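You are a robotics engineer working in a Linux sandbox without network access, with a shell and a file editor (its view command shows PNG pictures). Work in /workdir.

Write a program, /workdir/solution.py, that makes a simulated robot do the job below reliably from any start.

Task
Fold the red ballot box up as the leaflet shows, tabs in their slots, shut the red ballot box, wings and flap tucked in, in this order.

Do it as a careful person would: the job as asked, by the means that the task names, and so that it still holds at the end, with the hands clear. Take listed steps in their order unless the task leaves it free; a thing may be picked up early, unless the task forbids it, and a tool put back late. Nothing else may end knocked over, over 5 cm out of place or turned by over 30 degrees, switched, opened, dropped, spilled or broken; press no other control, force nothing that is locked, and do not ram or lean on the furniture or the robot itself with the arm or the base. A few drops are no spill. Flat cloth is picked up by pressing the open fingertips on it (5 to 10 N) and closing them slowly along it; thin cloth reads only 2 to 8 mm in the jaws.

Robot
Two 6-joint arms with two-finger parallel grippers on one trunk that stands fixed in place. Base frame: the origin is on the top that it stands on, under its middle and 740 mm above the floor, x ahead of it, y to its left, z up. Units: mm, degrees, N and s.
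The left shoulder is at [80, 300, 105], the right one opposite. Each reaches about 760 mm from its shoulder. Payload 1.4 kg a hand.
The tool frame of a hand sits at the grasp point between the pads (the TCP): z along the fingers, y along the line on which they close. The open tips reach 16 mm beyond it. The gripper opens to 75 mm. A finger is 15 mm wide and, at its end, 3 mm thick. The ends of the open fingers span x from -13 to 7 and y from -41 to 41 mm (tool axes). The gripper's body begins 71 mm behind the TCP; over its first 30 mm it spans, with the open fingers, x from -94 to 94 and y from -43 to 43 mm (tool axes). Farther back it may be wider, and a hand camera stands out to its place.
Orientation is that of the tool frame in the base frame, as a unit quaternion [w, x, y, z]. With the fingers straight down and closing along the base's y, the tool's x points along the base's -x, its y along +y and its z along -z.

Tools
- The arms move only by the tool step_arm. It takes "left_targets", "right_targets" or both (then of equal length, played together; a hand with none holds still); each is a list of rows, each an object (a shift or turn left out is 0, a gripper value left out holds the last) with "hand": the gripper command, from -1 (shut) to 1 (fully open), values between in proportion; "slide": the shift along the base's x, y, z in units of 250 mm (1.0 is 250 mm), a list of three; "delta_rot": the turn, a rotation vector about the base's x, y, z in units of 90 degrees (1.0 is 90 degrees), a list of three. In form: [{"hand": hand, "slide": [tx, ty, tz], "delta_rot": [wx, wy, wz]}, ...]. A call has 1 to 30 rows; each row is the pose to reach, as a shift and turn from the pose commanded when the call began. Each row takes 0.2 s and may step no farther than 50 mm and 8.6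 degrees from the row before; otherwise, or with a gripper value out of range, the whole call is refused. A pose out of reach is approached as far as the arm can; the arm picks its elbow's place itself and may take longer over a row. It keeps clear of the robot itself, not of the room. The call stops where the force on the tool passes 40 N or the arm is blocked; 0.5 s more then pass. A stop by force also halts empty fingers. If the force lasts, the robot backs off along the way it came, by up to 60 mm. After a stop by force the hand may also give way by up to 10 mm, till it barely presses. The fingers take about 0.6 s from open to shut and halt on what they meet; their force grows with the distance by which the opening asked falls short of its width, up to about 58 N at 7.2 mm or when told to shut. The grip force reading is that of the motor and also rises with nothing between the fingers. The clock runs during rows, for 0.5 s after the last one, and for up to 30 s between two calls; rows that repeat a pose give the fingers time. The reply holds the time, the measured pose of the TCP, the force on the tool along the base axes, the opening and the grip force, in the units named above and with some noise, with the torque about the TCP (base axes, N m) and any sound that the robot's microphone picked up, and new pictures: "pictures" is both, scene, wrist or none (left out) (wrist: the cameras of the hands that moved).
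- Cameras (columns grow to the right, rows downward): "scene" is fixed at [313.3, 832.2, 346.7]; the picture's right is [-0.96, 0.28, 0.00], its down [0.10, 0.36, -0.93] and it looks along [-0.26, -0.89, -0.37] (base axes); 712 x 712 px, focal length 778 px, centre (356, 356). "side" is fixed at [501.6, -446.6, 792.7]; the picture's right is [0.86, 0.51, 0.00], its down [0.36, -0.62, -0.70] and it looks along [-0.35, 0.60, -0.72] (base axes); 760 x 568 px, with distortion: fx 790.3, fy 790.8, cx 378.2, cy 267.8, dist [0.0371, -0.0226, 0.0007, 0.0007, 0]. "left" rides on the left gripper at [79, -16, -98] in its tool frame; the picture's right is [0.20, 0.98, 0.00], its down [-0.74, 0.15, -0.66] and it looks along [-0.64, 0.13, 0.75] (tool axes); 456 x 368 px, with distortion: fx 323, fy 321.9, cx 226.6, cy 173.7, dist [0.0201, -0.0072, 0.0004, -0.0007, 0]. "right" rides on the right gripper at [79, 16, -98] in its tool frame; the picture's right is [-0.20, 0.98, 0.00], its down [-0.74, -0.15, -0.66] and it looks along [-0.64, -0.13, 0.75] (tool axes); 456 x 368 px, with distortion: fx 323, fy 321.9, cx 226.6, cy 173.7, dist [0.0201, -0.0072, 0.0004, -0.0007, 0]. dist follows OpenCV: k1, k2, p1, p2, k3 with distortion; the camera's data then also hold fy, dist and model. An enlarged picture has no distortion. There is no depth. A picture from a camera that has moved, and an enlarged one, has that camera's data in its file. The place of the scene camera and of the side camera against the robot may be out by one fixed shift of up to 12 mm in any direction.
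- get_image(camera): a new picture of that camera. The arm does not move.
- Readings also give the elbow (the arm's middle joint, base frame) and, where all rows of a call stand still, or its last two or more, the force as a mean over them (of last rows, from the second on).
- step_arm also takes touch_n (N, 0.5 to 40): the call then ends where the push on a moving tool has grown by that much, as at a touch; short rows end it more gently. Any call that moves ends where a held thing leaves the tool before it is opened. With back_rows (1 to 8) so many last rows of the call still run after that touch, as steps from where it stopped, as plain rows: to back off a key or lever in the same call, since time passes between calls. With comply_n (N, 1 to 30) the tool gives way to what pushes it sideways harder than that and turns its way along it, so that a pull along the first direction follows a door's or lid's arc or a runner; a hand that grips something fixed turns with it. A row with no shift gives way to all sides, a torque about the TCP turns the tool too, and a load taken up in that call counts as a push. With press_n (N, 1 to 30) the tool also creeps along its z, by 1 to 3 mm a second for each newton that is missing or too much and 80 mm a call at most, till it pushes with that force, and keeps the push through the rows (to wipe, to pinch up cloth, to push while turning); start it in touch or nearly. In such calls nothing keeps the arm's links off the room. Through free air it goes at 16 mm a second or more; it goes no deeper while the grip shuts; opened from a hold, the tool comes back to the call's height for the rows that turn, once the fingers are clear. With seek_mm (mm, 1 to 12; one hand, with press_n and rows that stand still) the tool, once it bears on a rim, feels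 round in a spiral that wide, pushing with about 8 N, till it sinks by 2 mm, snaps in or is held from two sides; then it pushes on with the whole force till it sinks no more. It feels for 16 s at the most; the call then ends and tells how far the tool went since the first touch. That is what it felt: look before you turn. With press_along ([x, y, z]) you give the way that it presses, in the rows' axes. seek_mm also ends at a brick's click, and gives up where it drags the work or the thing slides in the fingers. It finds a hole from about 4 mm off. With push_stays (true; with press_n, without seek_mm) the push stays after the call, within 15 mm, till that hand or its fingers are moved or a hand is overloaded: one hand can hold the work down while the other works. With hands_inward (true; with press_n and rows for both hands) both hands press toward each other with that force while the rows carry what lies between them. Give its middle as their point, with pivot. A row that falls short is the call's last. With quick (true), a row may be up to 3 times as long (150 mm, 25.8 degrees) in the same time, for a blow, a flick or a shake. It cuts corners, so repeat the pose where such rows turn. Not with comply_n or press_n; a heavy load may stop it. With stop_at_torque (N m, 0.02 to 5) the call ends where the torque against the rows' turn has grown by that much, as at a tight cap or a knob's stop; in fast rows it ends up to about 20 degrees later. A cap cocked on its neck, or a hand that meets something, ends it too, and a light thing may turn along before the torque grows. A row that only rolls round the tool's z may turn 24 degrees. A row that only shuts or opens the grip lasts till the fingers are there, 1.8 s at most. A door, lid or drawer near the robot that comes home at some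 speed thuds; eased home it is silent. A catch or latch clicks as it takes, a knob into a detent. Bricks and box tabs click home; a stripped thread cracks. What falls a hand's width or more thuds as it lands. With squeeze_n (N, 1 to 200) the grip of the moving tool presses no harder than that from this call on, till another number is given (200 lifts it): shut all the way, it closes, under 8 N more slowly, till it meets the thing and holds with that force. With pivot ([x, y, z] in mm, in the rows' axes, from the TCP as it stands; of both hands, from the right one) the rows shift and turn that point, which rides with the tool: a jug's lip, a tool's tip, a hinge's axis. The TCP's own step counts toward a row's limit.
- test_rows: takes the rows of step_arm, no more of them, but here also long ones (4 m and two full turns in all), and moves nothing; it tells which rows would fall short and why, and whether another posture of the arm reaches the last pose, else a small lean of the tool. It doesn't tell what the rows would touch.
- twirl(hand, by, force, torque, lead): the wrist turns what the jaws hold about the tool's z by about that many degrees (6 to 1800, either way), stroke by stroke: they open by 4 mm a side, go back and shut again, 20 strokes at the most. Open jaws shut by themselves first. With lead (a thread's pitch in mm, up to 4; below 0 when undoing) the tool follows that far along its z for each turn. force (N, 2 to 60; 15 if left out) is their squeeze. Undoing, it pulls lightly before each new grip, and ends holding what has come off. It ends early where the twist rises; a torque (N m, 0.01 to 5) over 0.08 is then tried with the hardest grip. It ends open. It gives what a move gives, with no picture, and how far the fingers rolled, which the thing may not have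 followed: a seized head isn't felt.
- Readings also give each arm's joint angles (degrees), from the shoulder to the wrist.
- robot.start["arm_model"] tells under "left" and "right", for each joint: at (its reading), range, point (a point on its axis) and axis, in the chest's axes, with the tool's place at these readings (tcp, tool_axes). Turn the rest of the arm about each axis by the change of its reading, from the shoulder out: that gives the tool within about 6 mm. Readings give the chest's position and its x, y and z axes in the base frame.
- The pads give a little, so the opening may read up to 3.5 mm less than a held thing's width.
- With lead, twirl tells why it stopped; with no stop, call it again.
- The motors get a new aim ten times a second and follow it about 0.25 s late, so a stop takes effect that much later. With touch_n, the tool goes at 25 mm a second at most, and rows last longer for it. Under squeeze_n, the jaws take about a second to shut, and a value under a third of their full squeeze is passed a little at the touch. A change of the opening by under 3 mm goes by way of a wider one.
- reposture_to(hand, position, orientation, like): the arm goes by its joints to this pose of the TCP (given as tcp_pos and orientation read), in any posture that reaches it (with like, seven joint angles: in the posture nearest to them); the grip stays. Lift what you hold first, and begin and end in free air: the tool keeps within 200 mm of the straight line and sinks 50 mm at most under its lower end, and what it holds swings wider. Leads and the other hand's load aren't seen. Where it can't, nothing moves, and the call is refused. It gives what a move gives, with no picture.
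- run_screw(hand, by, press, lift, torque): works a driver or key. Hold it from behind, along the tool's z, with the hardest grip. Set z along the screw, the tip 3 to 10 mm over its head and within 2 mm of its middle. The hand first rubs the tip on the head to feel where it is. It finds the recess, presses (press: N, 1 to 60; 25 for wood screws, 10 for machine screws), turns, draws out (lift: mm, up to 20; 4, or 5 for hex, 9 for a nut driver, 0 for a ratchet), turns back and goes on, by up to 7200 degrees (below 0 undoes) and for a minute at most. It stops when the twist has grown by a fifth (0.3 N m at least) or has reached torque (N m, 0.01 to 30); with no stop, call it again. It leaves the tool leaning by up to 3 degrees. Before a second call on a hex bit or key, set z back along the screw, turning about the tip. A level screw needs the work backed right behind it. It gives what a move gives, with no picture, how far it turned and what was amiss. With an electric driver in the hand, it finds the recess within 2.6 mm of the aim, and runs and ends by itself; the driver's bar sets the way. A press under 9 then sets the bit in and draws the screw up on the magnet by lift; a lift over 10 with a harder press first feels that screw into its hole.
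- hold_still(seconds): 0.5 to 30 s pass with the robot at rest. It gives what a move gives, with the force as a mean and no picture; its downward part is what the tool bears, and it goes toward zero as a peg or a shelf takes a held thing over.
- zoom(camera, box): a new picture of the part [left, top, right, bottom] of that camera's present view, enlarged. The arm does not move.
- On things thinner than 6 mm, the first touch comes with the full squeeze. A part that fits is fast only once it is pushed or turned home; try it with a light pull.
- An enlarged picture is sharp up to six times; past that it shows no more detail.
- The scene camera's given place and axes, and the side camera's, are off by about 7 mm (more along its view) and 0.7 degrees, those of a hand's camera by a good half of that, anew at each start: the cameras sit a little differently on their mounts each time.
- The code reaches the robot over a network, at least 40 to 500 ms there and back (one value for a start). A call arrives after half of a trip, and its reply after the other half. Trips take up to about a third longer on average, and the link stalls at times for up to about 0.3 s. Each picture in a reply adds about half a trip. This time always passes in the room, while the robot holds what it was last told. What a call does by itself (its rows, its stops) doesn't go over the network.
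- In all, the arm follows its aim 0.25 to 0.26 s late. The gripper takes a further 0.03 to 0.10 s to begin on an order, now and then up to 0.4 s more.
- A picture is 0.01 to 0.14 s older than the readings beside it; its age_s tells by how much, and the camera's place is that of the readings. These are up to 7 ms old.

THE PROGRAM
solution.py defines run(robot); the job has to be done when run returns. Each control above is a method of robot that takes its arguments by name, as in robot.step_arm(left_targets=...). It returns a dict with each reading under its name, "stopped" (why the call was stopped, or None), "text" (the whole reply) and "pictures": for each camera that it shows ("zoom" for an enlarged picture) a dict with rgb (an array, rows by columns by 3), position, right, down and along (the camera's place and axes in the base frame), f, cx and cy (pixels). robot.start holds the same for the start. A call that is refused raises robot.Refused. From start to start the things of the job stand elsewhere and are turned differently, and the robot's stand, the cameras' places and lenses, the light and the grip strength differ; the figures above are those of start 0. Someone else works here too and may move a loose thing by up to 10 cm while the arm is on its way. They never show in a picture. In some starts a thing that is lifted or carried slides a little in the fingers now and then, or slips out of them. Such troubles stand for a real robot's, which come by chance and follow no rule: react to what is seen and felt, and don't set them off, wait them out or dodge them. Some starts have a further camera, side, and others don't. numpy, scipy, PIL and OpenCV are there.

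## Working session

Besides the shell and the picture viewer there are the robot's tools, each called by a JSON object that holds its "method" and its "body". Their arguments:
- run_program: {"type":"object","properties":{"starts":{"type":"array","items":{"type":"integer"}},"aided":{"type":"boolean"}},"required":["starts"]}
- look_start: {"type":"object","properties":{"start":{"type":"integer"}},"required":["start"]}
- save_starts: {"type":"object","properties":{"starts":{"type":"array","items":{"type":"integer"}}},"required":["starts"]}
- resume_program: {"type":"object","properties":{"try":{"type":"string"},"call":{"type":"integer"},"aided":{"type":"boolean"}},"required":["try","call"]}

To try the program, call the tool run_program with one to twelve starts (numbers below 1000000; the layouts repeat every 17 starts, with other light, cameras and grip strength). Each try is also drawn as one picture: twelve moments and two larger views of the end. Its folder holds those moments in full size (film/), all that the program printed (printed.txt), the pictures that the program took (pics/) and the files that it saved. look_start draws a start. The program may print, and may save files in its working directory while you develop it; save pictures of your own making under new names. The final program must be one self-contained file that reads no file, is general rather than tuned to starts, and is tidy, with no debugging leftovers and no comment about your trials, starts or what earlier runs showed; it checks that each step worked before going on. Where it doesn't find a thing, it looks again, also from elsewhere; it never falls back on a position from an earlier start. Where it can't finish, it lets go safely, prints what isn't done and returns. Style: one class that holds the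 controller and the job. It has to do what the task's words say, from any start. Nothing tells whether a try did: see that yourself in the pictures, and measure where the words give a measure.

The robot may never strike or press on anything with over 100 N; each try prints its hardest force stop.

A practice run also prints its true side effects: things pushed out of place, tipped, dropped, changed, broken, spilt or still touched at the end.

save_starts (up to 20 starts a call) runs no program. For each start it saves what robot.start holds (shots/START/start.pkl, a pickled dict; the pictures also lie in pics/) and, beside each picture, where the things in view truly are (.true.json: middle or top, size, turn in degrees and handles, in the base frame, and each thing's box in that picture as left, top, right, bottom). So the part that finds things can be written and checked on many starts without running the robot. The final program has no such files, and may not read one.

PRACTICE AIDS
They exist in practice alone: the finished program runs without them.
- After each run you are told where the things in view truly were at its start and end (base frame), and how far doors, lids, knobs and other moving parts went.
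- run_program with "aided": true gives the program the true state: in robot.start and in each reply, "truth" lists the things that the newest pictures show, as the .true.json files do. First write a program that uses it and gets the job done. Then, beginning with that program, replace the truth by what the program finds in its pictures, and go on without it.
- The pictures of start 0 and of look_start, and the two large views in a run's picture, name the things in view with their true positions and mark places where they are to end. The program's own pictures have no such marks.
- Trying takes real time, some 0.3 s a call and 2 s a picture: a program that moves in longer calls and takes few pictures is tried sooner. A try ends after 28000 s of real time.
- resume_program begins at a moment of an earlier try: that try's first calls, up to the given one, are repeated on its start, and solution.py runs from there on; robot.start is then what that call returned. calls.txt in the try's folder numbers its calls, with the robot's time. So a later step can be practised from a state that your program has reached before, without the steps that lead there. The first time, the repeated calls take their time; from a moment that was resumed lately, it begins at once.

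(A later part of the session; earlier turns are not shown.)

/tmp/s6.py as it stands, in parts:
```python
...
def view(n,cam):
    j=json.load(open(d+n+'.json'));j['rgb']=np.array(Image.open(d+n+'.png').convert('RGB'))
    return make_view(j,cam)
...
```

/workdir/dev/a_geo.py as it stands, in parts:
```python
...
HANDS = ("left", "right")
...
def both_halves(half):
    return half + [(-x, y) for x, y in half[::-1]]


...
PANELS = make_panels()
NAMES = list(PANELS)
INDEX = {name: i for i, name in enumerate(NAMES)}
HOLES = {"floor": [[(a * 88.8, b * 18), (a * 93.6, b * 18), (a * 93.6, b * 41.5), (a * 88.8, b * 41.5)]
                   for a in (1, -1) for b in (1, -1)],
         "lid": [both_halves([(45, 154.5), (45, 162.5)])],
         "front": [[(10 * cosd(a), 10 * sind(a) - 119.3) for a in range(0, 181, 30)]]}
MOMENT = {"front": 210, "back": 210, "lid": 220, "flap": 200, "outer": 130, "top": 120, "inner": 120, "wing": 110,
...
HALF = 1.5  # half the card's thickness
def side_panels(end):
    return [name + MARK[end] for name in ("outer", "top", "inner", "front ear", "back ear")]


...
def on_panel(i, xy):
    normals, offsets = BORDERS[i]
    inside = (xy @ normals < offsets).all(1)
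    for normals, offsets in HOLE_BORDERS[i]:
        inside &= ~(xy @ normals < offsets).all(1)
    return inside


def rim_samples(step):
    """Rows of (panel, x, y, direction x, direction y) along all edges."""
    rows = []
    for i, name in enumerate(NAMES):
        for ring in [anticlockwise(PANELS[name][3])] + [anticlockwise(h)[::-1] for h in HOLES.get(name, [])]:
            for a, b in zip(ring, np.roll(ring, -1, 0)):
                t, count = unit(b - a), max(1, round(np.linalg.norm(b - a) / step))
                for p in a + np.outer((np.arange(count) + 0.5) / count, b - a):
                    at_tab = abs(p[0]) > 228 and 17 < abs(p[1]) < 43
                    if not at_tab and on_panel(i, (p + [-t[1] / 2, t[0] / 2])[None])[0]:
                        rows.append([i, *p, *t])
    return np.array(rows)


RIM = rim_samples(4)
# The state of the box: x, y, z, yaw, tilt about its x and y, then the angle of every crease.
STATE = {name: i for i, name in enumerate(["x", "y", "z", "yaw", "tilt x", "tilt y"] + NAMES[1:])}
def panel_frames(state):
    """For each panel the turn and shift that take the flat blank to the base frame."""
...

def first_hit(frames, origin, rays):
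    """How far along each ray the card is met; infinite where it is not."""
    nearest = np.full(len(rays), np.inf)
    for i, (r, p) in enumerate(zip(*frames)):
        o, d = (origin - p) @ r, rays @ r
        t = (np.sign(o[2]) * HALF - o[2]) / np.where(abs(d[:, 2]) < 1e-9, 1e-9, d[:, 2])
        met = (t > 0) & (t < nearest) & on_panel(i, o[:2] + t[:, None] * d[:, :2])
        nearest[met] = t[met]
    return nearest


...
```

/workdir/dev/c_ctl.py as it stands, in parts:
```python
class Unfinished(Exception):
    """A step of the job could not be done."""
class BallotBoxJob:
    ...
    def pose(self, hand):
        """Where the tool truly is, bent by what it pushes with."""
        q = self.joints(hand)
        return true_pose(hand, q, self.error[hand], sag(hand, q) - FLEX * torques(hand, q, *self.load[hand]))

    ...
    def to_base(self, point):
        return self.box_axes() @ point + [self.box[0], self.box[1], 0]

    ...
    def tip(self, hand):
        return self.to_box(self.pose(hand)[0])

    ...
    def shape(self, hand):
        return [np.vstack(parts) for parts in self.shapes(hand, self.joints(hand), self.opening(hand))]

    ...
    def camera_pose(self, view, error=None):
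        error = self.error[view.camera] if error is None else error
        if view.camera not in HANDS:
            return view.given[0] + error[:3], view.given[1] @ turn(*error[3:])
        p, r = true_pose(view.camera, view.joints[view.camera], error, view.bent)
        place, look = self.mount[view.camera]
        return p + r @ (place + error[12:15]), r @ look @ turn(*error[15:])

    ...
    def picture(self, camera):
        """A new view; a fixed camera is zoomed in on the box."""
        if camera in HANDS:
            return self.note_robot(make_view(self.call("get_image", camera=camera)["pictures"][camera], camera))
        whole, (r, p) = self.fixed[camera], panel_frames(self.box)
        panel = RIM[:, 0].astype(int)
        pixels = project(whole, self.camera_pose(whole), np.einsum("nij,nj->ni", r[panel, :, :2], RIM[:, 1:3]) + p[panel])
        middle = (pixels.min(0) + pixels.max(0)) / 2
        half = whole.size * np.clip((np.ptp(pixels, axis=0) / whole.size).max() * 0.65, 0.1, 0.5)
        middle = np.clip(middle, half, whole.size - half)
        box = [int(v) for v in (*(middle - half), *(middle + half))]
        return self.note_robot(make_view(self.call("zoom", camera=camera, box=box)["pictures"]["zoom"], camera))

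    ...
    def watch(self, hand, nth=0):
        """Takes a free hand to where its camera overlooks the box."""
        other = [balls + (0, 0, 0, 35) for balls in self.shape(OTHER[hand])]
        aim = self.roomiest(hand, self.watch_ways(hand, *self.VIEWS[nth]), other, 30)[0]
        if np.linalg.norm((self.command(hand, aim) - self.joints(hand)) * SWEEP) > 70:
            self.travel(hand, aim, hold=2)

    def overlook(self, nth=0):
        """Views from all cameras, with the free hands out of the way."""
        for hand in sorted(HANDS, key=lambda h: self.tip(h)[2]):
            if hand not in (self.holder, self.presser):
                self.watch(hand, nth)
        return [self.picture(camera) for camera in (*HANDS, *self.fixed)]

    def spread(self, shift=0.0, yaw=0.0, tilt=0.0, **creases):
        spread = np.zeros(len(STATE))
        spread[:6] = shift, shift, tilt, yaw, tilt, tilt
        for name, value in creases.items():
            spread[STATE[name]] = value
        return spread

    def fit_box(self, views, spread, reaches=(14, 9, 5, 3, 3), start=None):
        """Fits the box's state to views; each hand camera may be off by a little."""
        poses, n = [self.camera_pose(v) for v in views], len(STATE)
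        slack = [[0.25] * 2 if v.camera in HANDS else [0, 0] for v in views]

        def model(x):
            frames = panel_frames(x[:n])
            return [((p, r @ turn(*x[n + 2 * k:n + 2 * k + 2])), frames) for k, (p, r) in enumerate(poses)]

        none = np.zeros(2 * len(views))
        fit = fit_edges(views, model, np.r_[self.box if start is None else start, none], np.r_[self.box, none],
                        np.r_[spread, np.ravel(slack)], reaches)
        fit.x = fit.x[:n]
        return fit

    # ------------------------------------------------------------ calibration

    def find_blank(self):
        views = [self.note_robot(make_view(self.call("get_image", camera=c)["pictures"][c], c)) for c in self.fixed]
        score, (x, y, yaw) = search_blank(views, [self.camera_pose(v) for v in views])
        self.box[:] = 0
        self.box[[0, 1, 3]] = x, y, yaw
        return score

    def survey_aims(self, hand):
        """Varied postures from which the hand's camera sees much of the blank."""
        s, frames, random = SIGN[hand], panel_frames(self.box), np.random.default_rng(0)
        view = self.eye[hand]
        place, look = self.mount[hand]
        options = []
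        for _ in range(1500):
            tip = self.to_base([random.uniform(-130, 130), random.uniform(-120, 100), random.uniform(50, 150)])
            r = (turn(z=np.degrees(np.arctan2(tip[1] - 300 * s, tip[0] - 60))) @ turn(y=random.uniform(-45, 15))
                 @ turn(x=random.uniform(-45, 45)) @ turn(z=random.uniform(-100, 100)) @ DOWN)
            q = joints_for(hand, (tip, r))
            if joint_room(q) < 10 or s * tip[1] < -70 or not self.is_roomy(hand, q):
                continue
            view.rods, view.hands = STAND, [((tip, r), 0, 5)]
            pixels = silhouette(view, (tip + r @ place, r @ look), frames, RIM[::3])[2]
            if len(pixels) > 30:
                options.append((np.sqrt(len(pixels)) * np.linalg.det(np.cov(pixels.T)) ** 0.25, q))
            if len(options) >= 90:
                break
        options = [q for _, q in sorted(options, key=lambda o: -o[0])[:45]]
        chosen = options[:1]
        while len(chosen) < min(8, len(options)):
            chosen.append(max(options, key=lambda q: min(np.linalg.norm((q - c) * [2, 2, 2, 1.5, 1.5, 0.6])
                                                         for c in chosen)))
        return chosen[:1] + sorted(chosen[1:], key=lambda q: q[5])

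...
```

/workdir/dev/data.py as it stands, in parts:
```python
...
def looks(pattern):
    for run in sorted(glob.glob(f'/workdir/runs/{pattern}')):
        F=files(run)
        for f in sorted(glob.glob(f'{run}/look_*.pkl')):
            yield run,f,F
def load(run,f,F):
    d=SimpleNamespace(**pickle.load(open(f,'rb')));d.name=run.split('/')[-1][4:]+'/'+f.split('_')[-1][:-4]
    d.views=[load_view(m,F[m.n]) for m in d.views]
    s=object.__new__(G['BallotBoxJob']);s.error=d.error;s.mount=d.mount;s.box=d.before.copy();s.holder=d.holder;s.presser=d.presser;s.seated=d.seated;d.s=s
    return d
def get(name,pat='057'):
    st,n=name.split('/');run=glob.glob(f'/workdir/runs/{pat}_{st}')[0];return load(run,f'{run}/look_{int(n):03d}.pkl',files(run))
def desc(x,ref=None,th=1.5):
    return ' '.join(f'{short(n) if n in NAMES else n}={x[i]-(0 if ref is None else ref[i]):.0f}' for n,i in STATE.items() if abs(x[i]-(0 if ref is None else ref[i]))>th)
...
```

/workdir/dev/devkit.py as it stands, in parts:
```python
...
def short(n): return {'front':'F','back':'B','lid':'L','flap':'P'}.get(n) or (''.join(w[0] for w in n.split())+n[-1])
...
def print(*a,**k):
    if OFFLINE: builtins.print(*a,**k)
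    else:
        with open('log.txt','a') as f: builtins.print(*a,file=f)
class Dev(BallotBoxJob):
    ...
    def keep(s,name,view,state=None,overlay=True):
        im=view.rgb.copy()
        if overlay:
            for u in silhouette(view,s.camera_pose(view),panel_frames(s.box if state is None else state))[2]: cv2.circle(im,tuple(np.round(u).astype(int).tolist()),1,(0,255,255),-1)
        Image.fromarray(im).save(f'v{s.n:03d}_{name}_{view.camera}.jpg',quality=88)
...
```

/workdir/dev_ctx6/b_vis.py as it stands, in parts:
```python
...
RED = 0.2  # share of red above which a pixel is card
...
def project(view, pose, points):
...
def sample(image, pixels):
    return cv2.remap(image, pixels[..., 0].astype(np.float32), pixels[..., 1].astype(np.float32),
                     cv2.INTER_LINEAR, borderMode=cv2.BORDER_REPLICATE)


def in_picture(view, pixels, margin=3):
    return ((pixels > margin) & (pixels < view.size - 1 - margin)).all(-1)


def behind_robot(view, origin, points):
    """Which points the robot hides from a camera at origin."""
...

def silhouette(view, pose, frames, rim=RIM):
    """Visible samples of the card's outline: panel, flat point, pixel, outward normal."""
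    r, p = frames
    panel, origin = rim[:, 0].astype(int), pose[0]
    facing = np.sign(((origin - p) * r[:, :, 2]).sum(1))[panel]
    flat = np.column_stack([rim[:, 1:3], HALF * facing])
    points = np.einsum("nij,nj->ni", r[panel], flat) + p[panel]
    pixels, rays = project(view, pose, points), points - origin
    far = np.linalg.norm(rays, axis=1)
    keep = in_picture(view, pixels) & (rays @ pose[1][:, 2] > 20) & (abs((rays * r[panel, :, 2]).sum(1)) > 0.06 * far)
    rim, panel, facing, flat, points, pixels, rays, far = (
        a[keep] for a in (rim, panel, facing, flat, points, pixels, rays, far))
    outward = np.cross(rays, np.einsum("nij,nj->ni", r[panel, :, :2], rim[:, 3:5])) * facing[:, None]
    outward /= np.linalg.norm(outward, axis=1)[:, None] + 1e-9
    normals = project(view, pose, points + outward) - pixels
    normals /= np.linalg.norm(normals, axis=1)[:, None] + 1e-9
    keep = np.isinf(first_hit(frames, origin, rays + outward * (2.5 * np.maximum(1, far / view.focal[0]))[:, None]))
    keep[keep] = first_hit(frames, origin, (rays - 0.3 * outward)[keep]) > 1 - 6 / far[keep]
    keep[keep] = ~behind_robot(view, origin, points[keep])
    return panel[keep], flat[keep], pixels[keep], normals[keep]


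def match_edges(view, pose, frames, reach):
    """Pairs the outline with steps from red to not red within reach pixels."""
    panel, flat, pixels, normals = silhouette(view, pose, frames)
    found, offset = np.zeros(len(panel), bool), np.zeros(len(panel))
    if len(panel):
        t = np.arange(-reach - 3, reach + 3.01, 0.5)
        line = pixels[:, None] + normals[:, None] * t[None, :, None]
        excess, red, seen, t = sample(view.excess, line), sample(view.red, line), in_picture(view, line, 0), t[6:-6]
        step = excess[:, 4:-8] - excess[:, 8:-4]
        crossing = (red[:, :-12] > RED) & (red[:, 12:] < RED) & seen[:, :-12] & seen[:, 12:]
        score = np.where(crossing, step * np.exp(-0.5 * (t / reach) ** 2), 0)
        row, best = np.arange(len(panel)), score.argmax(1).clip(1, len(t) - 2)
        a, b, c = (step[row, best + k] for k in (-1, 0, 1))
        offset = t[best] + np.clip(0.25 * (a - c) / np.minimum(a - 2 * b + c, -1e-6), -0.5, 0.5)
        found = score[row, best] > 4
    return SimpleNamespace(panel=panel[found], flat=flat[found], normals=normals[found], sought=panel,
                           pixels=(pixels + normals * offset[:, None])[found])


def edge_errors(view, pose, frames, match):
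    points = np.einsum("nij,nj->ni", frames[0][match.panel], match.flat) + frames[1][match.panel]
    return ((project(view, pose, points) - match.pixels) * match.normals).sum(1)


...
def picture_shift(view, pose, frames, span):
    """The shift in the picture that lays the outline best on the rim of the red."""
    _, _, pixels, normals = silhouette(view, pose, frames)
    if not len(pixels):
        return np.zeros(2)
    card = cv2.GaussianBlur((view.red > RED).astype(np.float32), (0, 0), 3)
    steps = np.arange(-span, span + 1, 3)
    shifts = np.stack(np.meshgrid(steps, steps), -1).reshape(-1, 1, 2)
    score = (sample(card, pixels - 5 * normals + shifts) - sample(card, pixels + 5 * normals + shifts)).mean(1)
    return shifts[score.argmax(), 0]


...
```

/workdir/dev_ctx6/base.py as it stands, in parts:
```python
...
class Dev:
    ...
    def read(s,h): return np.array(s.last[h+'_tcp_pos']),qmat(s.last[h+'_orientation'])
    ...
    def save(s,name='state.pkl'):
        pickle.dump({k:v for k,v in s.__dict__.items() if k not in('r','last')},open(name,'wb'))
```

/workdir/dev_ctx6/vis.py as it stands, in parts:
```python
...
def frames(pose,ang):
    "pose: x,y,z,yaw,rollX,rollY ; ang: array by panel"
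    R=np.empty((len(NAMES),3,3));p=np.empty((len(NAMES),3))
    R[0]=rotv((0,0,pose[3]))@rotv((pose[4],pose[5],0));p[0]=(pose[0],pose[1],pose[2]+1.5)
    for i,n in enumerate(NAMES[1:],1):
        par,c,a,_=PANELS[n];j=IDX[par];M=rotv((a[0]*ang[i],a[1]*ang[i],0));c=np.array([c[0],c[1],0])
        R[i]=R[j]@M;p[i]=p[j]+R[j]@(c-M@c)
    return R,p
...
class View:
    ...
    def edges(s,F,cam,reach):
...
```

View /workdir/pics/m.png

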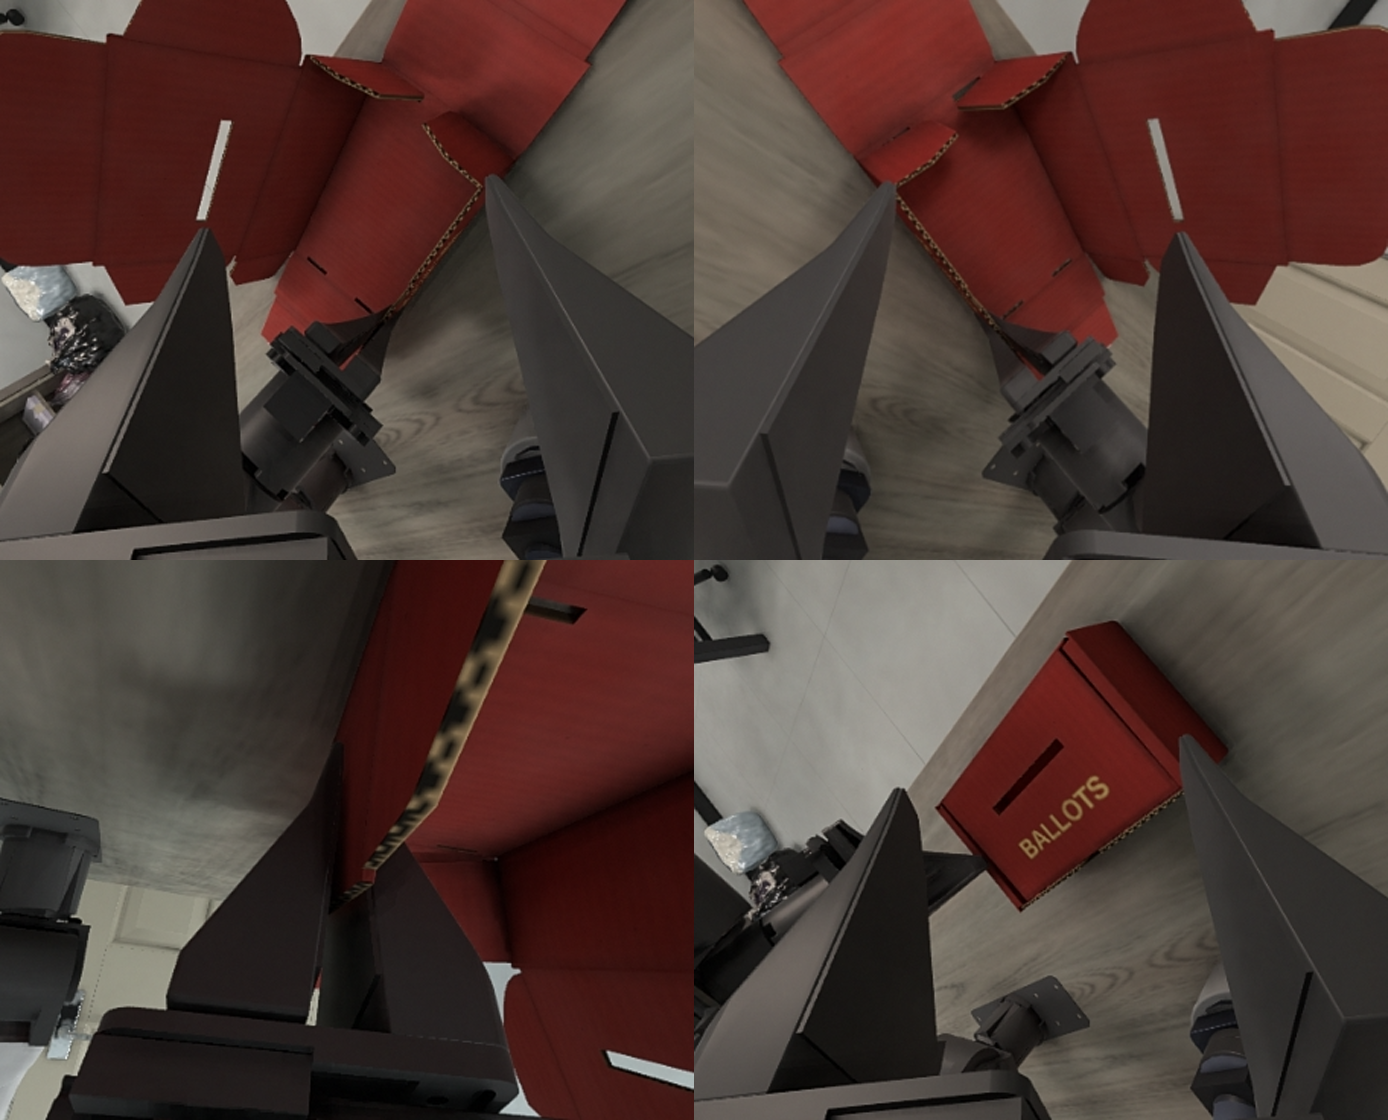

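```bash
cd /workdir && cp -r dev dev_ctx8 && python3 - <<'EOF'
import re
p='dev/a_geo.py';s=open(p).read()
s=s.replace('''    """Rows of (panel, x, y, direction x, direction y) along all edges."""''','''    """Rows of (panel, x, y, direction x, direction y, whether it is cut or a crease) along all edges."""''')
s=s.replace('''                    if not at_tab and on_panel(i, (p + [-t[1] / 2, t[0] / 2])[None])[0]:
                        rows.append([i, *p, *t])''','''                    inward = np.array([[-t[1], t[0]]]) / 2
                    if not at_tab and on_panel(i, p + inward)[0]:
                        rows.append([i, *p, *t, not any(on_panel(k, p - inward)[0] for k in range(len(NAMES)))])''')
s=s.replace('''RIM = rim_samples(4)
''','''def borne_by(crease):
    """The panels that move with a crease."""
    return [crease] + [panel for name in NAMES if PANELS[name][0] == crease for panel in borne_by(name)]


RIM = rim_samples(4)
CORNERS = np.array([[i, x, y] for i, name in enumerate(NAMES) for x, y in PANELS[name][3]])
''')
s=s.replace('''def first_hit(frames''','''def placed(frames, rows):
    """Where rows of (panel, x, y) are."""
    panel = rows[:, 0].astype(int)
    return np.einsum("nij,nj->ni", frames[0][panel, :, :2], rows[:, 1:3]) + frames[1][panel]


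def first_hit(frames''')
open(p,'w').write(s)

p='dev/b_vis.py';s=open(p).read()
a=s.index('def silhouette(');b=s.index('def edge_errors(')
s=s[:a]+'''def silhouette(view, pose, frames, rim=RIM):
    """Visible samples of the card's edges: panel, flat point, pixel, outward normal, and which lie before more card.

    Of those only the cut ones show, as pale lines."""
    r, p = frames
    panel, origin, rays = rim[:, 0].astype(int), pose[0], placed(frames, rim) - pose[0]
    far, facing = np.linalg.norm(rays, axis=1), -np.sign((rays * r[panel, :, 2]).sum(1))
    along, pixel = np.einsum("nij,nj->ni", r[panel, :, :2], rim[:, 3:5]), far / view.focal[0]
    outward = np.cross(rays, along) * facing[:, None]
    outward /= np.linalg.norm(outward, axis=1)[:, None] + 1e-9
    slant = (outward * r[panel, :, 2]).sum(1) * facing  # below zero where the card's thickness shows
    keep = in_picture(view, project(view, pose, origin + rays)) & (rays @ pose[1][:, 2] > 20)
    keep[keep] = first_hit(frames, origin, (rays - 0.3 * outward)[keep], panel[keep]) > 1 - 6 / far[keep]
    inner = keep.copy()
    inner[keep] = np.isfinite(first_hit(frames, origin, (rays + outward * (1 + 2.5 * pixel.clip(1))[:, None])[keep]))
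    keep &= np.where(inner, (rim[:, 5] > 0) & (slant * 2 * HALF < -1.2 * pixel), abs(slant) < 0.998)
    keep[keep] = ~behind_robot(view, origin, origin + rays[keep])
    lift = HALF * facing * ~inner
    points = (origin + rays + r[panel, :, 2] * lift[:, None])[keep]
    pixels = project(view, pose, points)
    normals = project(view, pose, points + outward[keep]) - pixels
    return SimpleNamespace(panel=panel[keep], flat=np.column_stack([rim[:, 1:3], lift])[keep], pixels=pixels,
                           normals=normals / (np.linalg.norm(normals, axis=1)[:, None] + 1e-9), inner=inner[keep])


def match_edges(view, pose, frames, reach, rim=RIM):
    """Pairs the edges with steps from red to not red, or with pale lines in the red, within reach pixels."""
    edge = silhouette(view, pose, frames, rim)
    found, offset = np.zeros(len(edge.panel), bool), np.zeros(len(edge.panel))
    if len(edge.panel):
        t = np.arange(-reach - 4, reach + 4.01, 0.5)
        line = edge.pixels[:, None] + edge.normals[:, None] * t[None, :, None]
        excess, red, seen, t = sample(view.excess, line), sample(view.red, line), in_picture(view, line, 0), t[8:-8]
        step = excess[:, 6:-10] - excess[:, 10:-6]
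        flanks = np.minimum(red[:, :-16], red[:, 16:])
        pale = 60 * (flanks - (red[:, 7:-9] + red[:, 9:-7]) / 2)
        step, clear = np.where(edge.inner[:, None], (pale, flanks > RED), (step, (red[:, 2:-14] > RED) & (red[:, 14:-2] < RED)))
        score = clear * seen[:, 2:-14] * seen[:, 14:-2] * step * np.exp(-0.5 * (t / reach) ** 2)
        row, best = np.arange(len(edge.panel)), score.argmax(1).clip(1, len(t) - 2)
        a, b, c = (step[row, best + k] for k in (-1, 0, 1))
        offset = t[best] + np.clip(0.25 * (a - c) / np.minimum(a - 2 * b + c, -1e-6), -0.5, 0.5)
        found = score[row, best] > 4
    return SimpleNamespace(panel=edge.panel[found], flat=edge.flat[found], normals=edge.normals[found], sought=edge.panel,
                           inner=edge.inner[found], offset=offset[found],
                           pixels=(edge.pixels + edge.normals * offset[:, None])[found])


def red_votes(view, pose, middle):
    """For every other pixel the area that it stands for at the box: positive if red, else negative unless the robot hides it."""
    far, red = np.linalg.norm(middle - pose[0]), view.red[::2, ::2] > RED
    grid = np.stack(np.meshgrid(*(np.arange(3, n, 6) for n in view.size)), -1)
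    rays = np.dstack([(grid - view.centre) / view.focal, np.ones(grid.shape[:2])]).reshape(-1, 3) @ pose[1].T
    hidden = behind_robot(view, pose[0], pose[0] + (far + 80) * rays).reshape(grid.shape[:2])
    hidden = cv2.resize(hidden.astype(np.float32), red.shape[::-1]) > 0
    thin = cv2.morphologyEx(red.astype(np.uint8), cv2.MORPH_CLOSE, np.ones((4, 4))) > 0
    return np.where(red | thin, 1, hidden - 1.0).astype(np.float32) * np.float32(2 * far / view.focal[0]) ** 2


def covered(view, pose, frames):
    """Which of every other pixel the card covers."""
    points = placed(frames, CORNERS)
    pixels, mask = np.int32(8 * project(view, pose, points)), np.zeros(view.red[::2, ::2].shape, np.uint8)
    for i in np.setdiff1d(CORNERS[:, 0], CORNERS[(points - pose[0]) @ pose[1][:, 2] < 20, 0]):
        cv2.fillConvexPoly(mask, pixels[CORNERS[:, 0] == i], 1, shift=4)
    return mask > 0


'''+s[b:]
s=s.replace('''    _, _, pixels, normals = silhouette(view, pose, frames)
''','''    edge = silhouette(view, pose, frames)
    pixels, normals = edge.pixels[~edge.inner], edge.normals[~edge.inner]
''')
open(p,'w').write(s)

p='dev/a_geo.py';s=open(p).read()
s=s.replace('''def first_hit(frames, origin, rays):
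    """How far along each ray the card is met; infinite where it is not."""''','''def first_hit(frames, origin, rays, own=-1):
    """How far along each ray the card is met, other than the ray's own panel; infinite where it is not."""''')
s=s.replace("met = (t > 0) & (t < nearest) & on_panel","met = (t > 0) & (t < nearest) & (own != i) & on_panel")
open(p,'w').write(s)
p='dev/c_ctl.py';s=open(p).read()
s=s.replace("frames, RIM[::3])[2]","frames, RIM[::3]).pixels")
s=s.replace('''        whole, (r, p) = self.fixed[camera], panel_frames(self.box)
        panel = RIM[:, 0].astype(int)
        pixels = project(whole, self.camera_pose(whole), np.einsum("nij,nj->ni", r[panel, :, :2], RIM[:, 1:3]) + p[panel])
''','''        whole = self.fixed[camera]
        pixels = project(whole, self.camera_pose(whole), placed(panel_frames(self.box), CORNERS))
''')
open(p,'w').write(s)
p='dev/devkit.py';s=open(p).read()
s=s.replace("state))[2]:","state)).pixels:")
open(p,'w').write(s)
EOF
./mk && cat > /tmp/t4.py <<'EOF'
import sys;sys.path.insert(0,'/workdir/dev')
from data import *
ims=[]
for n in sys.argv[1:]:
    n,c=n.split(':');d=get(n);print(desc(d.true))
    v=[v for v in d.views if v.camera==c][0];sc=560/v.rgb.shape[0];pose=d.s.camera_pose(v);fr=panel_frames(d.true)
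    im=cv2.resize(v.rgb,None,fx=sc,fy=sc,interpolation=cv2.INTER_CUBIC)[:560].copy()
    t=time.time();e=silhouette(v,pose,fr);m=match_edges(v,pose,fr,3);t1=time.time();vo=red_votes(v,pose,np.r_[d.true[:2],30]);t2=time.time();c=covered(v,pose,fr);print(t1-t,t2-t1,time.time()-t2,len(e.panel),len(m.panel),e.inner.sum(),m.inner.sum())
    hid=cv2.resize((vo==0).astype(np.uint8),im.shape[1::-1])>0;im[hid,2]=im[hid,2]//2+90
    for u,i in zip(e.pixels,e.inner): cv2.circle(im,tuple(np.round((u+.5)*sc-.5).astype(int).tolist()),1,(255,0,255) if i else (0,0,255),-1)
    for u,i in zip(m.pixels,m.inner): cv2.circle(im,tuple(np.round((u+.5)*sc-.5).astype(int).tolist()),1,(0,255,0) if i else (0,255,255),-1)
    ims.append(im)
rows=[np.hstack(ims[i:i+2]) for i in range(0,len(ims),2)];w=max(r.shape[1] for r in rows)
Image.fromarray(np.vstack([np.pad(r,((0,0),(0,w-r.shape[1]),(0,0))) for r in rows])).save('/workdir/pics/m.png')
EOF
python3 /tmp/t4.py start0/241:right start0/474:right start0/241:side start0/474:scene
```

```text
x=236 y=6 yaw=-76 F=90 B=70 L=-7 fe+=87 be+=82 be-=-12
0.023172616958618164 0.03702425956726074 0.0006258487701416016 276 242 74 54
x=233 y=3 yaw=-76 F=91 B=91 L=-4 fe+=90 be+=90 o+=90 t+=78 i+=101 w+=86 fe-=90 be-=90 o-=90 t-=80 i-=99 w-=86
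0.023212194442749023 0.03565216064453125 0.0005283355712890625 308 287 70 55
x=236 y=6 yaw=-76 F=90 B=70 L=-7 fe+=87 be+=82 be-=-12
0.024710655212402344 0.09087419509887695 0.00048828125 474 392 93 53
x=233 y=3 yaw=-76 F=91 B=91 L=-4 fe+=90 be+=90 o+=90 t+=78 i+=101 w+=86 fe-=90 be-=90 o-=90 t-=80 i-=99 w-=86
0.021854162216186523 0.10474324226379395 0.0005168914794921875 403 330 92 40
```

View /workdir/pics/m.png

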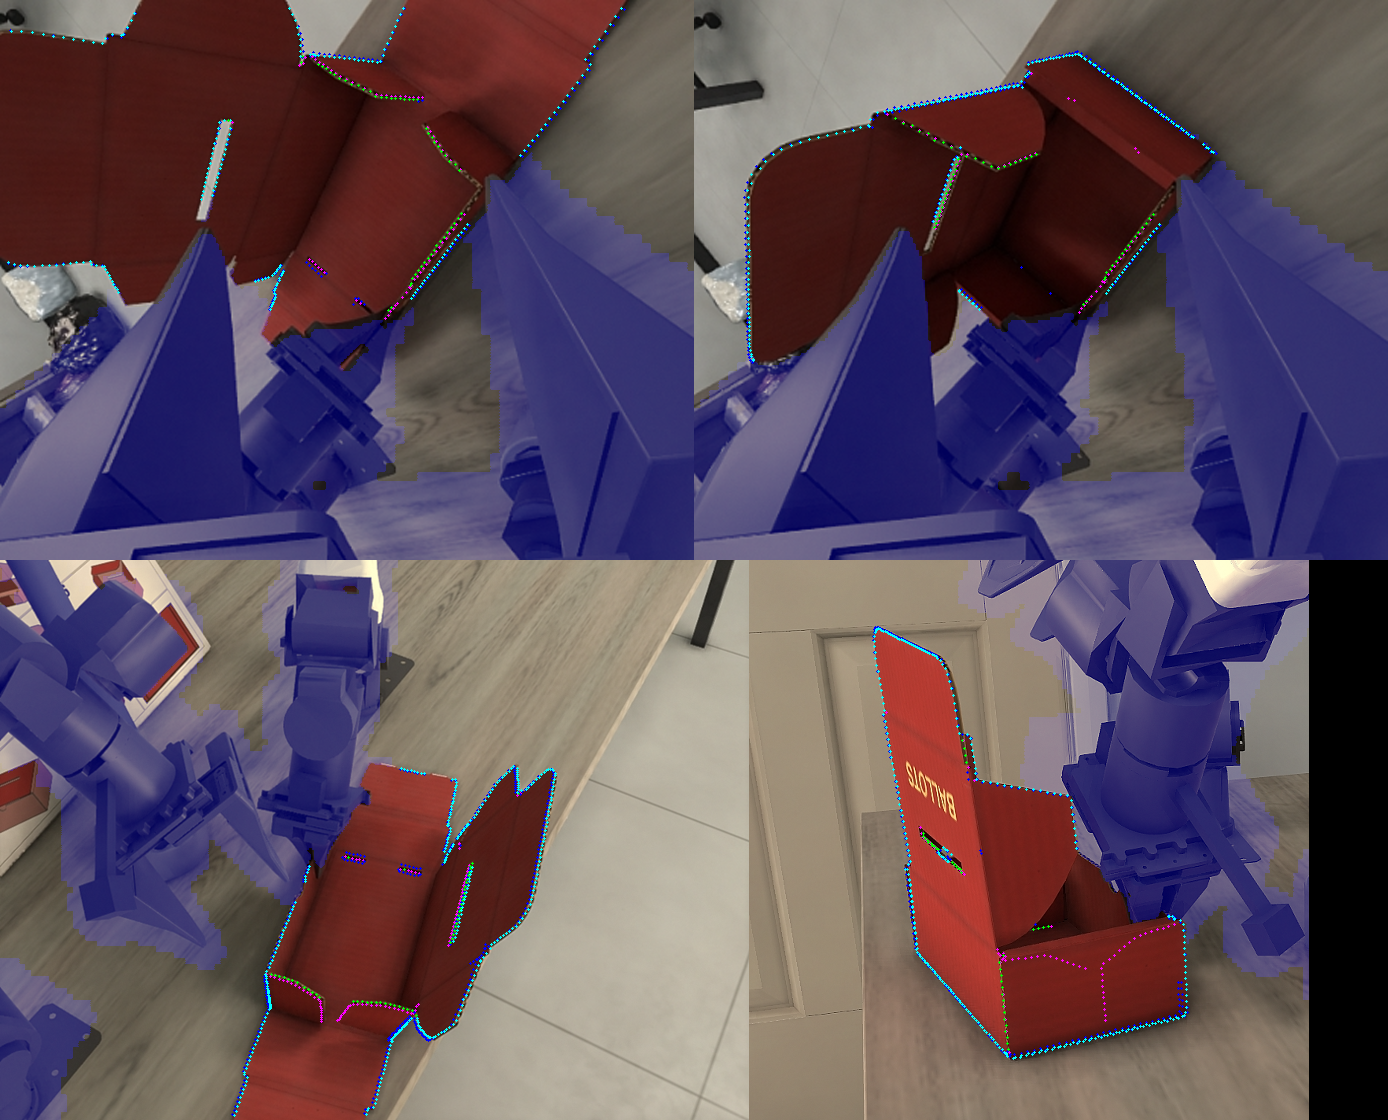

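```bash
cd /workdir && python3 - <<'EOF'
p='dev/a_geo.py';s=open(p).read()
a=s.index('HOLES = {"floor"');b=s.index('"lid": [both_halves([(45')
s=s[:a]+'HOLES = {'+s[b:]
s=s.replace('''         "front": [[(10 * cosd''','''         "front": [[(10 * cosd''')
open(p,'w').write(s)
p='dev/b_vis.py';s=open(p).read()
s=s.replace('''    keep[keep] = first_hit(frames, origin, (rays - 0.3 * outward)[keep], panel[keep]) > 1 - 6 / far[keep]
    inner = keep.copy()
    inner[keep] = np.isfinite(first_hit(frames, origin, (rays + outward * (1 + 2.5 * pixel.clip(1))[:, None])[keep]))
    keep &= np.where(inner, (rim[:, 5] > 0) & (slant * 2 * HALF < -1.2 * pixel), abs(slant) < 0.998)
''','''    inner = np.isfinite(first_hit(frames, origin, rays + outward * (1 + 2.5 * pixel.clip(1))[:, None]))
    keep &= np.where(inner, (rim[:, 5] > 0) & (slant * 2 * HALF < -1.2 * pixel), abs(slant) < 0.998)
    keep[keep] = first_hit(frames, origin, (rays - 0.3 * outward)[keep], panel[keep]) > (1 - np.where(inner, 1, 6) / far)[keep]
''')
open(p,'w').write(s)
p='dev/c_ctl.py';s=open(p).read()
a=s.index('    def overlook(');b=s.index('    def fit_box(')
s=s[:a]+'''    def overlook(self, nth=0):
        """Views from the fixed cameras, and from the free hands once they are out of the way."""
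        free = [hand for hand in HANDS if hand not in (self.holder, self.presser)]
        for hand in sorted(free, key=lambda h: self.tip(h)[2]):
            self.watch(hand, nth)
        return [self.picture(camera) for camera in (*free, *self.fixed)]

    def spread(self, creases):
        """How far each part of the box's state may be from what is expected; the named creases may be anywhere."""
        spread = {**dict.fromkeys(NAMES[1:], 3), "x": 30, "y": 30, "yaw": 10, "front": 0 if self.holder else 10, "back": 8,
                  "lid": 8, "back ear+": 6, "back ear-": 6, **dict.fromkeys(creases, 25)}
        for end in self.seated:
            spread.update(dict.fromkeys(side_panels(end), 0), front=min(2, spread["front"]))
        return np.array([spread.get(name, 0) for name in STATE], float)

    def search_box(self, views, creases):
        """The rough state of the box: the one that covers most of the red, with the edges of some creases' panels in place."""
        poses, spread = [self.camera_pose(v) for v in views], self.spread(creases)
        votes = [red_votes(v, pose, self.to_base((0, 0, 30))) for v, pose in zip(views, poses)]

        def score(state, rim=None):
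            frames = panel_frames(state)
            total = sum(vote[covered(v, pose, frames)].sum() for v, pose, vote in zip(views, poses, votes))
            for match in (match_edges(v, pose, frames, 4, rim) for v, pose in zip(views, poses) if rim is not None):
                total += 30 * (np.exp(-(match.offset / 3) ** 2).sum() - 0.35 * len(match.sought))
            return total - 60 * np.log1p(((state - self.box) / spread.clip(1e-3)) ** 2).sum()

        def settle(state):
            unit_moves = np.eye(len(STATE))
            moves = [*unit_moves[[0, 1]], *unit_moves[[STATE[n] for n in ("yaw", "front", "back", "lid")]] / 2,
                     (unit_moves[STATE["back"]] - unit_moves[STATE["lid"]]) / 2]
            best = score(state)
            for size in (24, 12, 12, 6, 6, 3, 3):
                for move in (side * size * move for move in moves if move @ spread for side in (1, -1)):
                    while (value := score(state + move)) > best:
                        state, best = state + move, value
            return state

        state = settle(self.box)
        for crease in (name for name in NAMES if name in creases and spread[STATE[name]] and not name.startswith(("top", "inner"))):
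            rim = RIM[np.isin(RIM[:, 0], [INDEX[name] for name in borne_by(crease)])]
            options = list(crease_options(state, crease, creases))
            if len(options) > 40:
                options = sorted(options, key=score)[-25:]
            state = max([state] + options, key=lambda option: score(option, rim))
        return settle(state) if creases else state

    def look(self, creases=()):
        """Finds how the box stands and is folded, after a step that has moved some creases."""
        views = []
        for nth in range(len(self.VIEWS)):
            views = [v for v in views if v.camera in HANDS] + self.overlook(nth)
            fit = self.see_box(views, creases)
            if fit.sure:
                break
        if fit.agreement < 0.5:
            raise Unfinished("the box is not to be made out")
        self.box = fit.x

    def see_box(self, views, creases):
        fit = self.fit_box(views, self.spread(creases), (8, 5, 3, 3), self.search_box(views, creases))
        sought, agreed = (np.bincount(np.concatenate(panels), minlength=len(NAMES)) for panels in zip(
            *((m.sought, m.panel[agree]) for m, agree in zip(fit.matches, fit.agree))))
        fit.agreement, fit.sought, fit.agreed = agreed.sum() / max(100, sought.sum()), sought, agreed
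        fit.sure = True
        return fit

'''+s[b:]
open(p,'w').write(s)
p='dev/a_geo.py';s=open(p).read()
s+='''

def crease_options(state, crease, loose):
    """States with a crease at any angle; a side wall may be rolled too."""
    roll = [STATE[name + crease[-1]] for name in ("top", "inner") if crease.startswith("outer") and "top" + crease[-1] in loose]
    for angle, rolled in product(range(-36, 125, 6), range(0, 190, 12) if roll else [0]):
        option = state.copy()
        option[STATE[crease]], option[roll] = angle, rolled / 2
        yield option
'''
open(p,'w').write(s)
EOF
./mk && cat > /tmp/t5.py <<'EOF'
import sys;sys.path.insert(0,'/workdir/dev')
from data import *
from multiprocessing import Pool
cv2.setNumThreads(1)
mode=sys.argv[2] if len(sys.argv)>2 else 'all'
def one(a):
    d=load(*a);s=d.s;views=[v for v in d.views if v.camera not in(d.holder,d.presser)]
    if 'h' in mode: views=[v for v in views if v.camera in HANDS]
    if 's' in mode: views=[v for v in views if v.camera!='side']
    t=time.time();f=s.see_box(views,d.creases);e=f.x-d.true;e[3]=(e[3]+180)%360-180
    for end in '+-':
        i,j=STATE['top'+end],STATE['inner'+end];e[i]+=e[j];e[j]=0
    bad=[short(NAMES[i])+f':{f.agreed[i]}/{f.sought[i]}' for i in range(len(NAMES)) if f.sought[i]>7 and f.agreed[i]<.45*f.sought[i] and i]
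    th=np.r_[1.8,1.8,9,1,9,9,np.full(len(e)-6,2.5)]
    return e,f"{d.name[5:]} {[short(c) for c in d.creases]} {time.time()-t:.0f}s ag{f.agreement:.2f} | "+' '.join(f'{short(n) if n in NAMES else n}={e[i]:.0f}({f.doubt[i]:.1f})' for n,i in STATE.items() if abs(e[i])>th[i])+' | '+' '.join(bad),(abs(e)>th).any() or bad
with Pool(2) as p: R=p.map(one,list(looks(sys.argv[1])))
for e,t,b in R:
    if b: print(t)
E=np.array([r[0] for r in R]);print(len(R),' '.join(f'{short(n) if n in NAMES else n}={E[:,i].std():.1f}' for n,i in STATE.items() if E[:,i].std()))
EOF
export OMP_NUM_THREADS=1 OPENBLAS_NUM_THREADS=1; time python3 /tmp/t5.py '057_start[09]' all
```

```text
0/066 [] 0s ag0.90 |  | B:5/12
0/081 [] 0s ag0.91 |  | B:3/10
0/096 [] 0s ag0.92 |  | B:4/11
0/135 [] 0s ag0.73 | o-=3(0.4) t-=-3(2.1) | F:12/111 B:2/11 fe+:12/41 o+:10/26 fe-:26/59
0/172 ['B', 'F'] 2s ag0.90 | P=-3(0.7) | 
0/187 [] 1s ag0.85 | be-=11(0.6) | be-:17/58
0/267 ['B'] 1s ag0.88 | be+=3(0.6) | 
0/293 ['o+', 't+', 'i+'] 0s ag0.80 | y=3(0.2) | fe+:0/9 be+:6/21 i+:1/20
0/306 [] 1s ag0.85 | y=2(0.1) | fe+:5/13 be+:12/27 i+:2/29
0/319 [] 0s ag0.83 | y=2(0.1) | be+:0/14 i+:0/20
0/335 ['fe-'] 1s ag0.83 | y=3(0.1) | be+:2/14 i+:1/20
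0/354 ['be-'] 1s ag0.81 | y=3(0.1) be-=3(0.8) | be+:2/14 i+:0/20
0/370 ['o-'] 1s ag0.74 | y=3(0.1) be-=3(0.7) | be+:1/14 i+:0/20
0/394 ['o-', 't-', 'i-'] 1s ag0.71 | y=3(0.1) | F:58/133 be+:3/16 i+:0/20 fe-:2/12
0/413 ['w-'] 1s ag0.69 | y=2(0.2) | i+:0/32 fe-:1/13 be-:0/32
0/427 [] 1s ag0.75 | y=2(0.2) | fe+:3/11 fe-:1/17 be-:1/9
0/440 [] 1s ag0.73 |  | o+:40/113 fe-:0/8
0/457 ['w+'] 1s ag0.77 | y=2(0.2) | fe-:0/8
0/474 ['w+'] 1s ag0.77 | y=2(0.2) | 
0/484 [] 1s ag0.74 | y=3(0.1) | i+:7/21 fe-:7/27 be-:0/8
0/495 [] 0s ag0.73 | y=3(0.1) | fe-:8/26
0/511 ['P'] 1s ag0.65 | y=2(0.1) | L:40/115 be+:4/13 fe-:7/30 be-:0/16
0/524 ['L'] 1s ag0.62 | w-=-3(3.0) | be+:0/8 fe-:0/14 w-:0/22
0/550 ['L', 'P'] 1s ag0.53 | y=2(0.2) L=48(1.0) P=8(4.1) | L:44/104 P:3/12 w+:18/64 fe-:3/29 be-:1/13 o-:35/79 w-:9/60
0/556 ['L'] 2s ag0.50 | y=2(0.1) L=59(0.8) | L:62/172 P:4/60 fe+:1/8 be+:1/8 i+:2/37 w+:8/115 fe-:3/31 be-:1/15 w-:11/107
9/120 [] 1s ag0.94 |  | B:1/16
9/136 ['B', 'F'] 2s ag0.92 |  | B:3/21
9/149 [] 0s ag0.92 | fe-=-3(1.2) w-=3(0.5) | B:1/16
9/187 ['B', 'F'] 2s ag0.87 | F=-9(0.4) fe-=4(0.8) | 
9/202 [] 0s ag0.90 | y=-2(0.4) | be+:4/12 t-:4/10
9/224 [] 0s ag0.92 |  | t-:4/10
9/275 ['o-'] 1s ag0.85 | y=-2(0.2) | B:21/48
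9/313 ['o-', 't-', 'i-'] 2s ag0.81 | fe-=5(3.0) t-=-126(7.1) | B:8/52 fe-:1/34
46 x=0.4 y=1.4 yaw=0.1 F=1.4 B=0.5 L=11.0 P=1.5 fe+=0.6 be+=0.7 o+=0.6 t+=0.8 w+=0.4 fe-=1.2 be-=1.8 o-=0.5 t-=18.4 w-=0.9
real	0m24.375s
user	0m43.801s
sys	0m0.496s
```

```bash
cd /workdir && cat > /tmp/t6.py <<'EOF'
import sys;sys.path.insert(0,'/workdir/dev')
from data import *
ims=[]
for n in sys.argv[1:]:
    n,c=n.split(':');d=get(n);views=[v for v in d.views if v.camera not in(d.holder,d.presser)];f=d.s.see_box(views,d.creases)
    print(n,'true',desc(d.true),'\n  fit',desc(f.x),np.round(f.share,2).tolist())
    k=[v.camera for v in views].index(c);v=views[k];sc=460/v.rgb.shape[0];pose=d.s.camera_pose(v);fr=panel_frames(f.x)
    im=cv2.resize((255*(v.rgb/255.)**.7).astype(np.uint8),None,fx=sc,fy=sc,interpolation=cv2.INTER_CUBIC)[:460].copy()
    e=silhouette(v,pose,fr);m=f.matches[k]
    for u,i in zip(e.pixels,e.inner): cv2.circle(im,tuple(np.round((u+.5)*sc-.5).astype(int).tolist()),1,(255,0,255) if i else (0,0,255),-1)
    for u,i in zip(m.pixels[f.agree[k]],m.inner[f.agree[k]]): cv2.circle(im,tuple(np.round((u+.5)*sc-.5).astype(int).tolist()),1,(0,255,0) if i else (0,255,255),-1)
    ims.append(im)
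rows=[np.hstack(ims[i:i+2]) for i in range(0,len(ims),2)];w=max(r.shape[1] for r in rows)
Image.fromarray(np.vstack([np.pad(r,((0,0),(0,w-r.shape[1]),(0,0))) for r in rows])).save('/workdir/pics/m.png')
EOF
python3 /tmp/t6.py start9/313:left start9/313:side start0/511:right start0/511:side start9/187:left start0/135:right
```

```text
start9/313 true x=238 y=-5 yaw=-105 F=90 B=83 L=-5 be+=-10 fe-=90 be-=90 o-=90 t-=71 i-=108 
  fit x=238 y=-6 yaw=-105 F=90 B=83 L=-6 be+=-10 t+=2 fe-=95 be-=89 o-=89 t-=30 i-=23 w-=2 [0.83, 0.88, 0.81, 0.75]
start9/313 true x=238 y=-5 yaw=-105 F=90 B=83 L=-5 be+=-10 fe-=90 be-=90 o-=90 t-=71 i-=108 
  fit x=238 y=-6 yaw=-105 F=90 B=83 L=-6 be+=-10 t+=2 fe-=95 be-=89 o-=89 t-=30 i-=23 w-=2 [0.83, 0.88, 0.81, 0.75]
start0/511 true x=236 y=2 yaw=-88 F=91 B=85 L=-4 P=52 fe+=90 be+=90 o+=90 t+=78 i+=101 w+=86 fe-=90 be-=90 o-=90 t-=95 i-=85 w-=86 
  fit x=235 y=4 yaw=-88 F=91 B=85 L=-5 P=53 fe+=90 be+=90 o+=90 t+=78 i+=101 w+=86 fe-=90 be-=90 o-=90 t-=95 i-=86 w-=86 [0.74, 0.28, 0.72]
start0/511 true x=236 y=2 yaw=-88 F=91 B=85 L=-4 P=52 fe+=90 be+=90 o+=90 t+=78 i+=101 w+=86 fe-=90 be-=90 o-=90 t-=95 i-=85 w-=86 
  fit x=235 y=4 yaw=-88 F=91 B=85 L=-5 P=53 fe+=90 be+=90 o+=90 t+=78 i+=101 w+=86 fe-=90 be-=90 o-=90 t-=95 i-=86 w-=86 [0.74, 0.28, 0.72]
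start9/187 true x=199 y=-102 yaw=-15 F=60 B=82 L=-6 be+=-12 be-=-12 
  fit x=199 y=-103 yaw=-15 F=51 B=83 L=-6 P=-2 be+=-11 w+=-2 fe-=3 be-=-11 [0.94, 1.0, 0.79, 0.82]
start0/135 true x=204 y=94 yaw=-166 F=88 
  fit x=205 y=95 yaw=194 F=90 o+=2 o-=3 [0.83, 0.58, 0.81]
```

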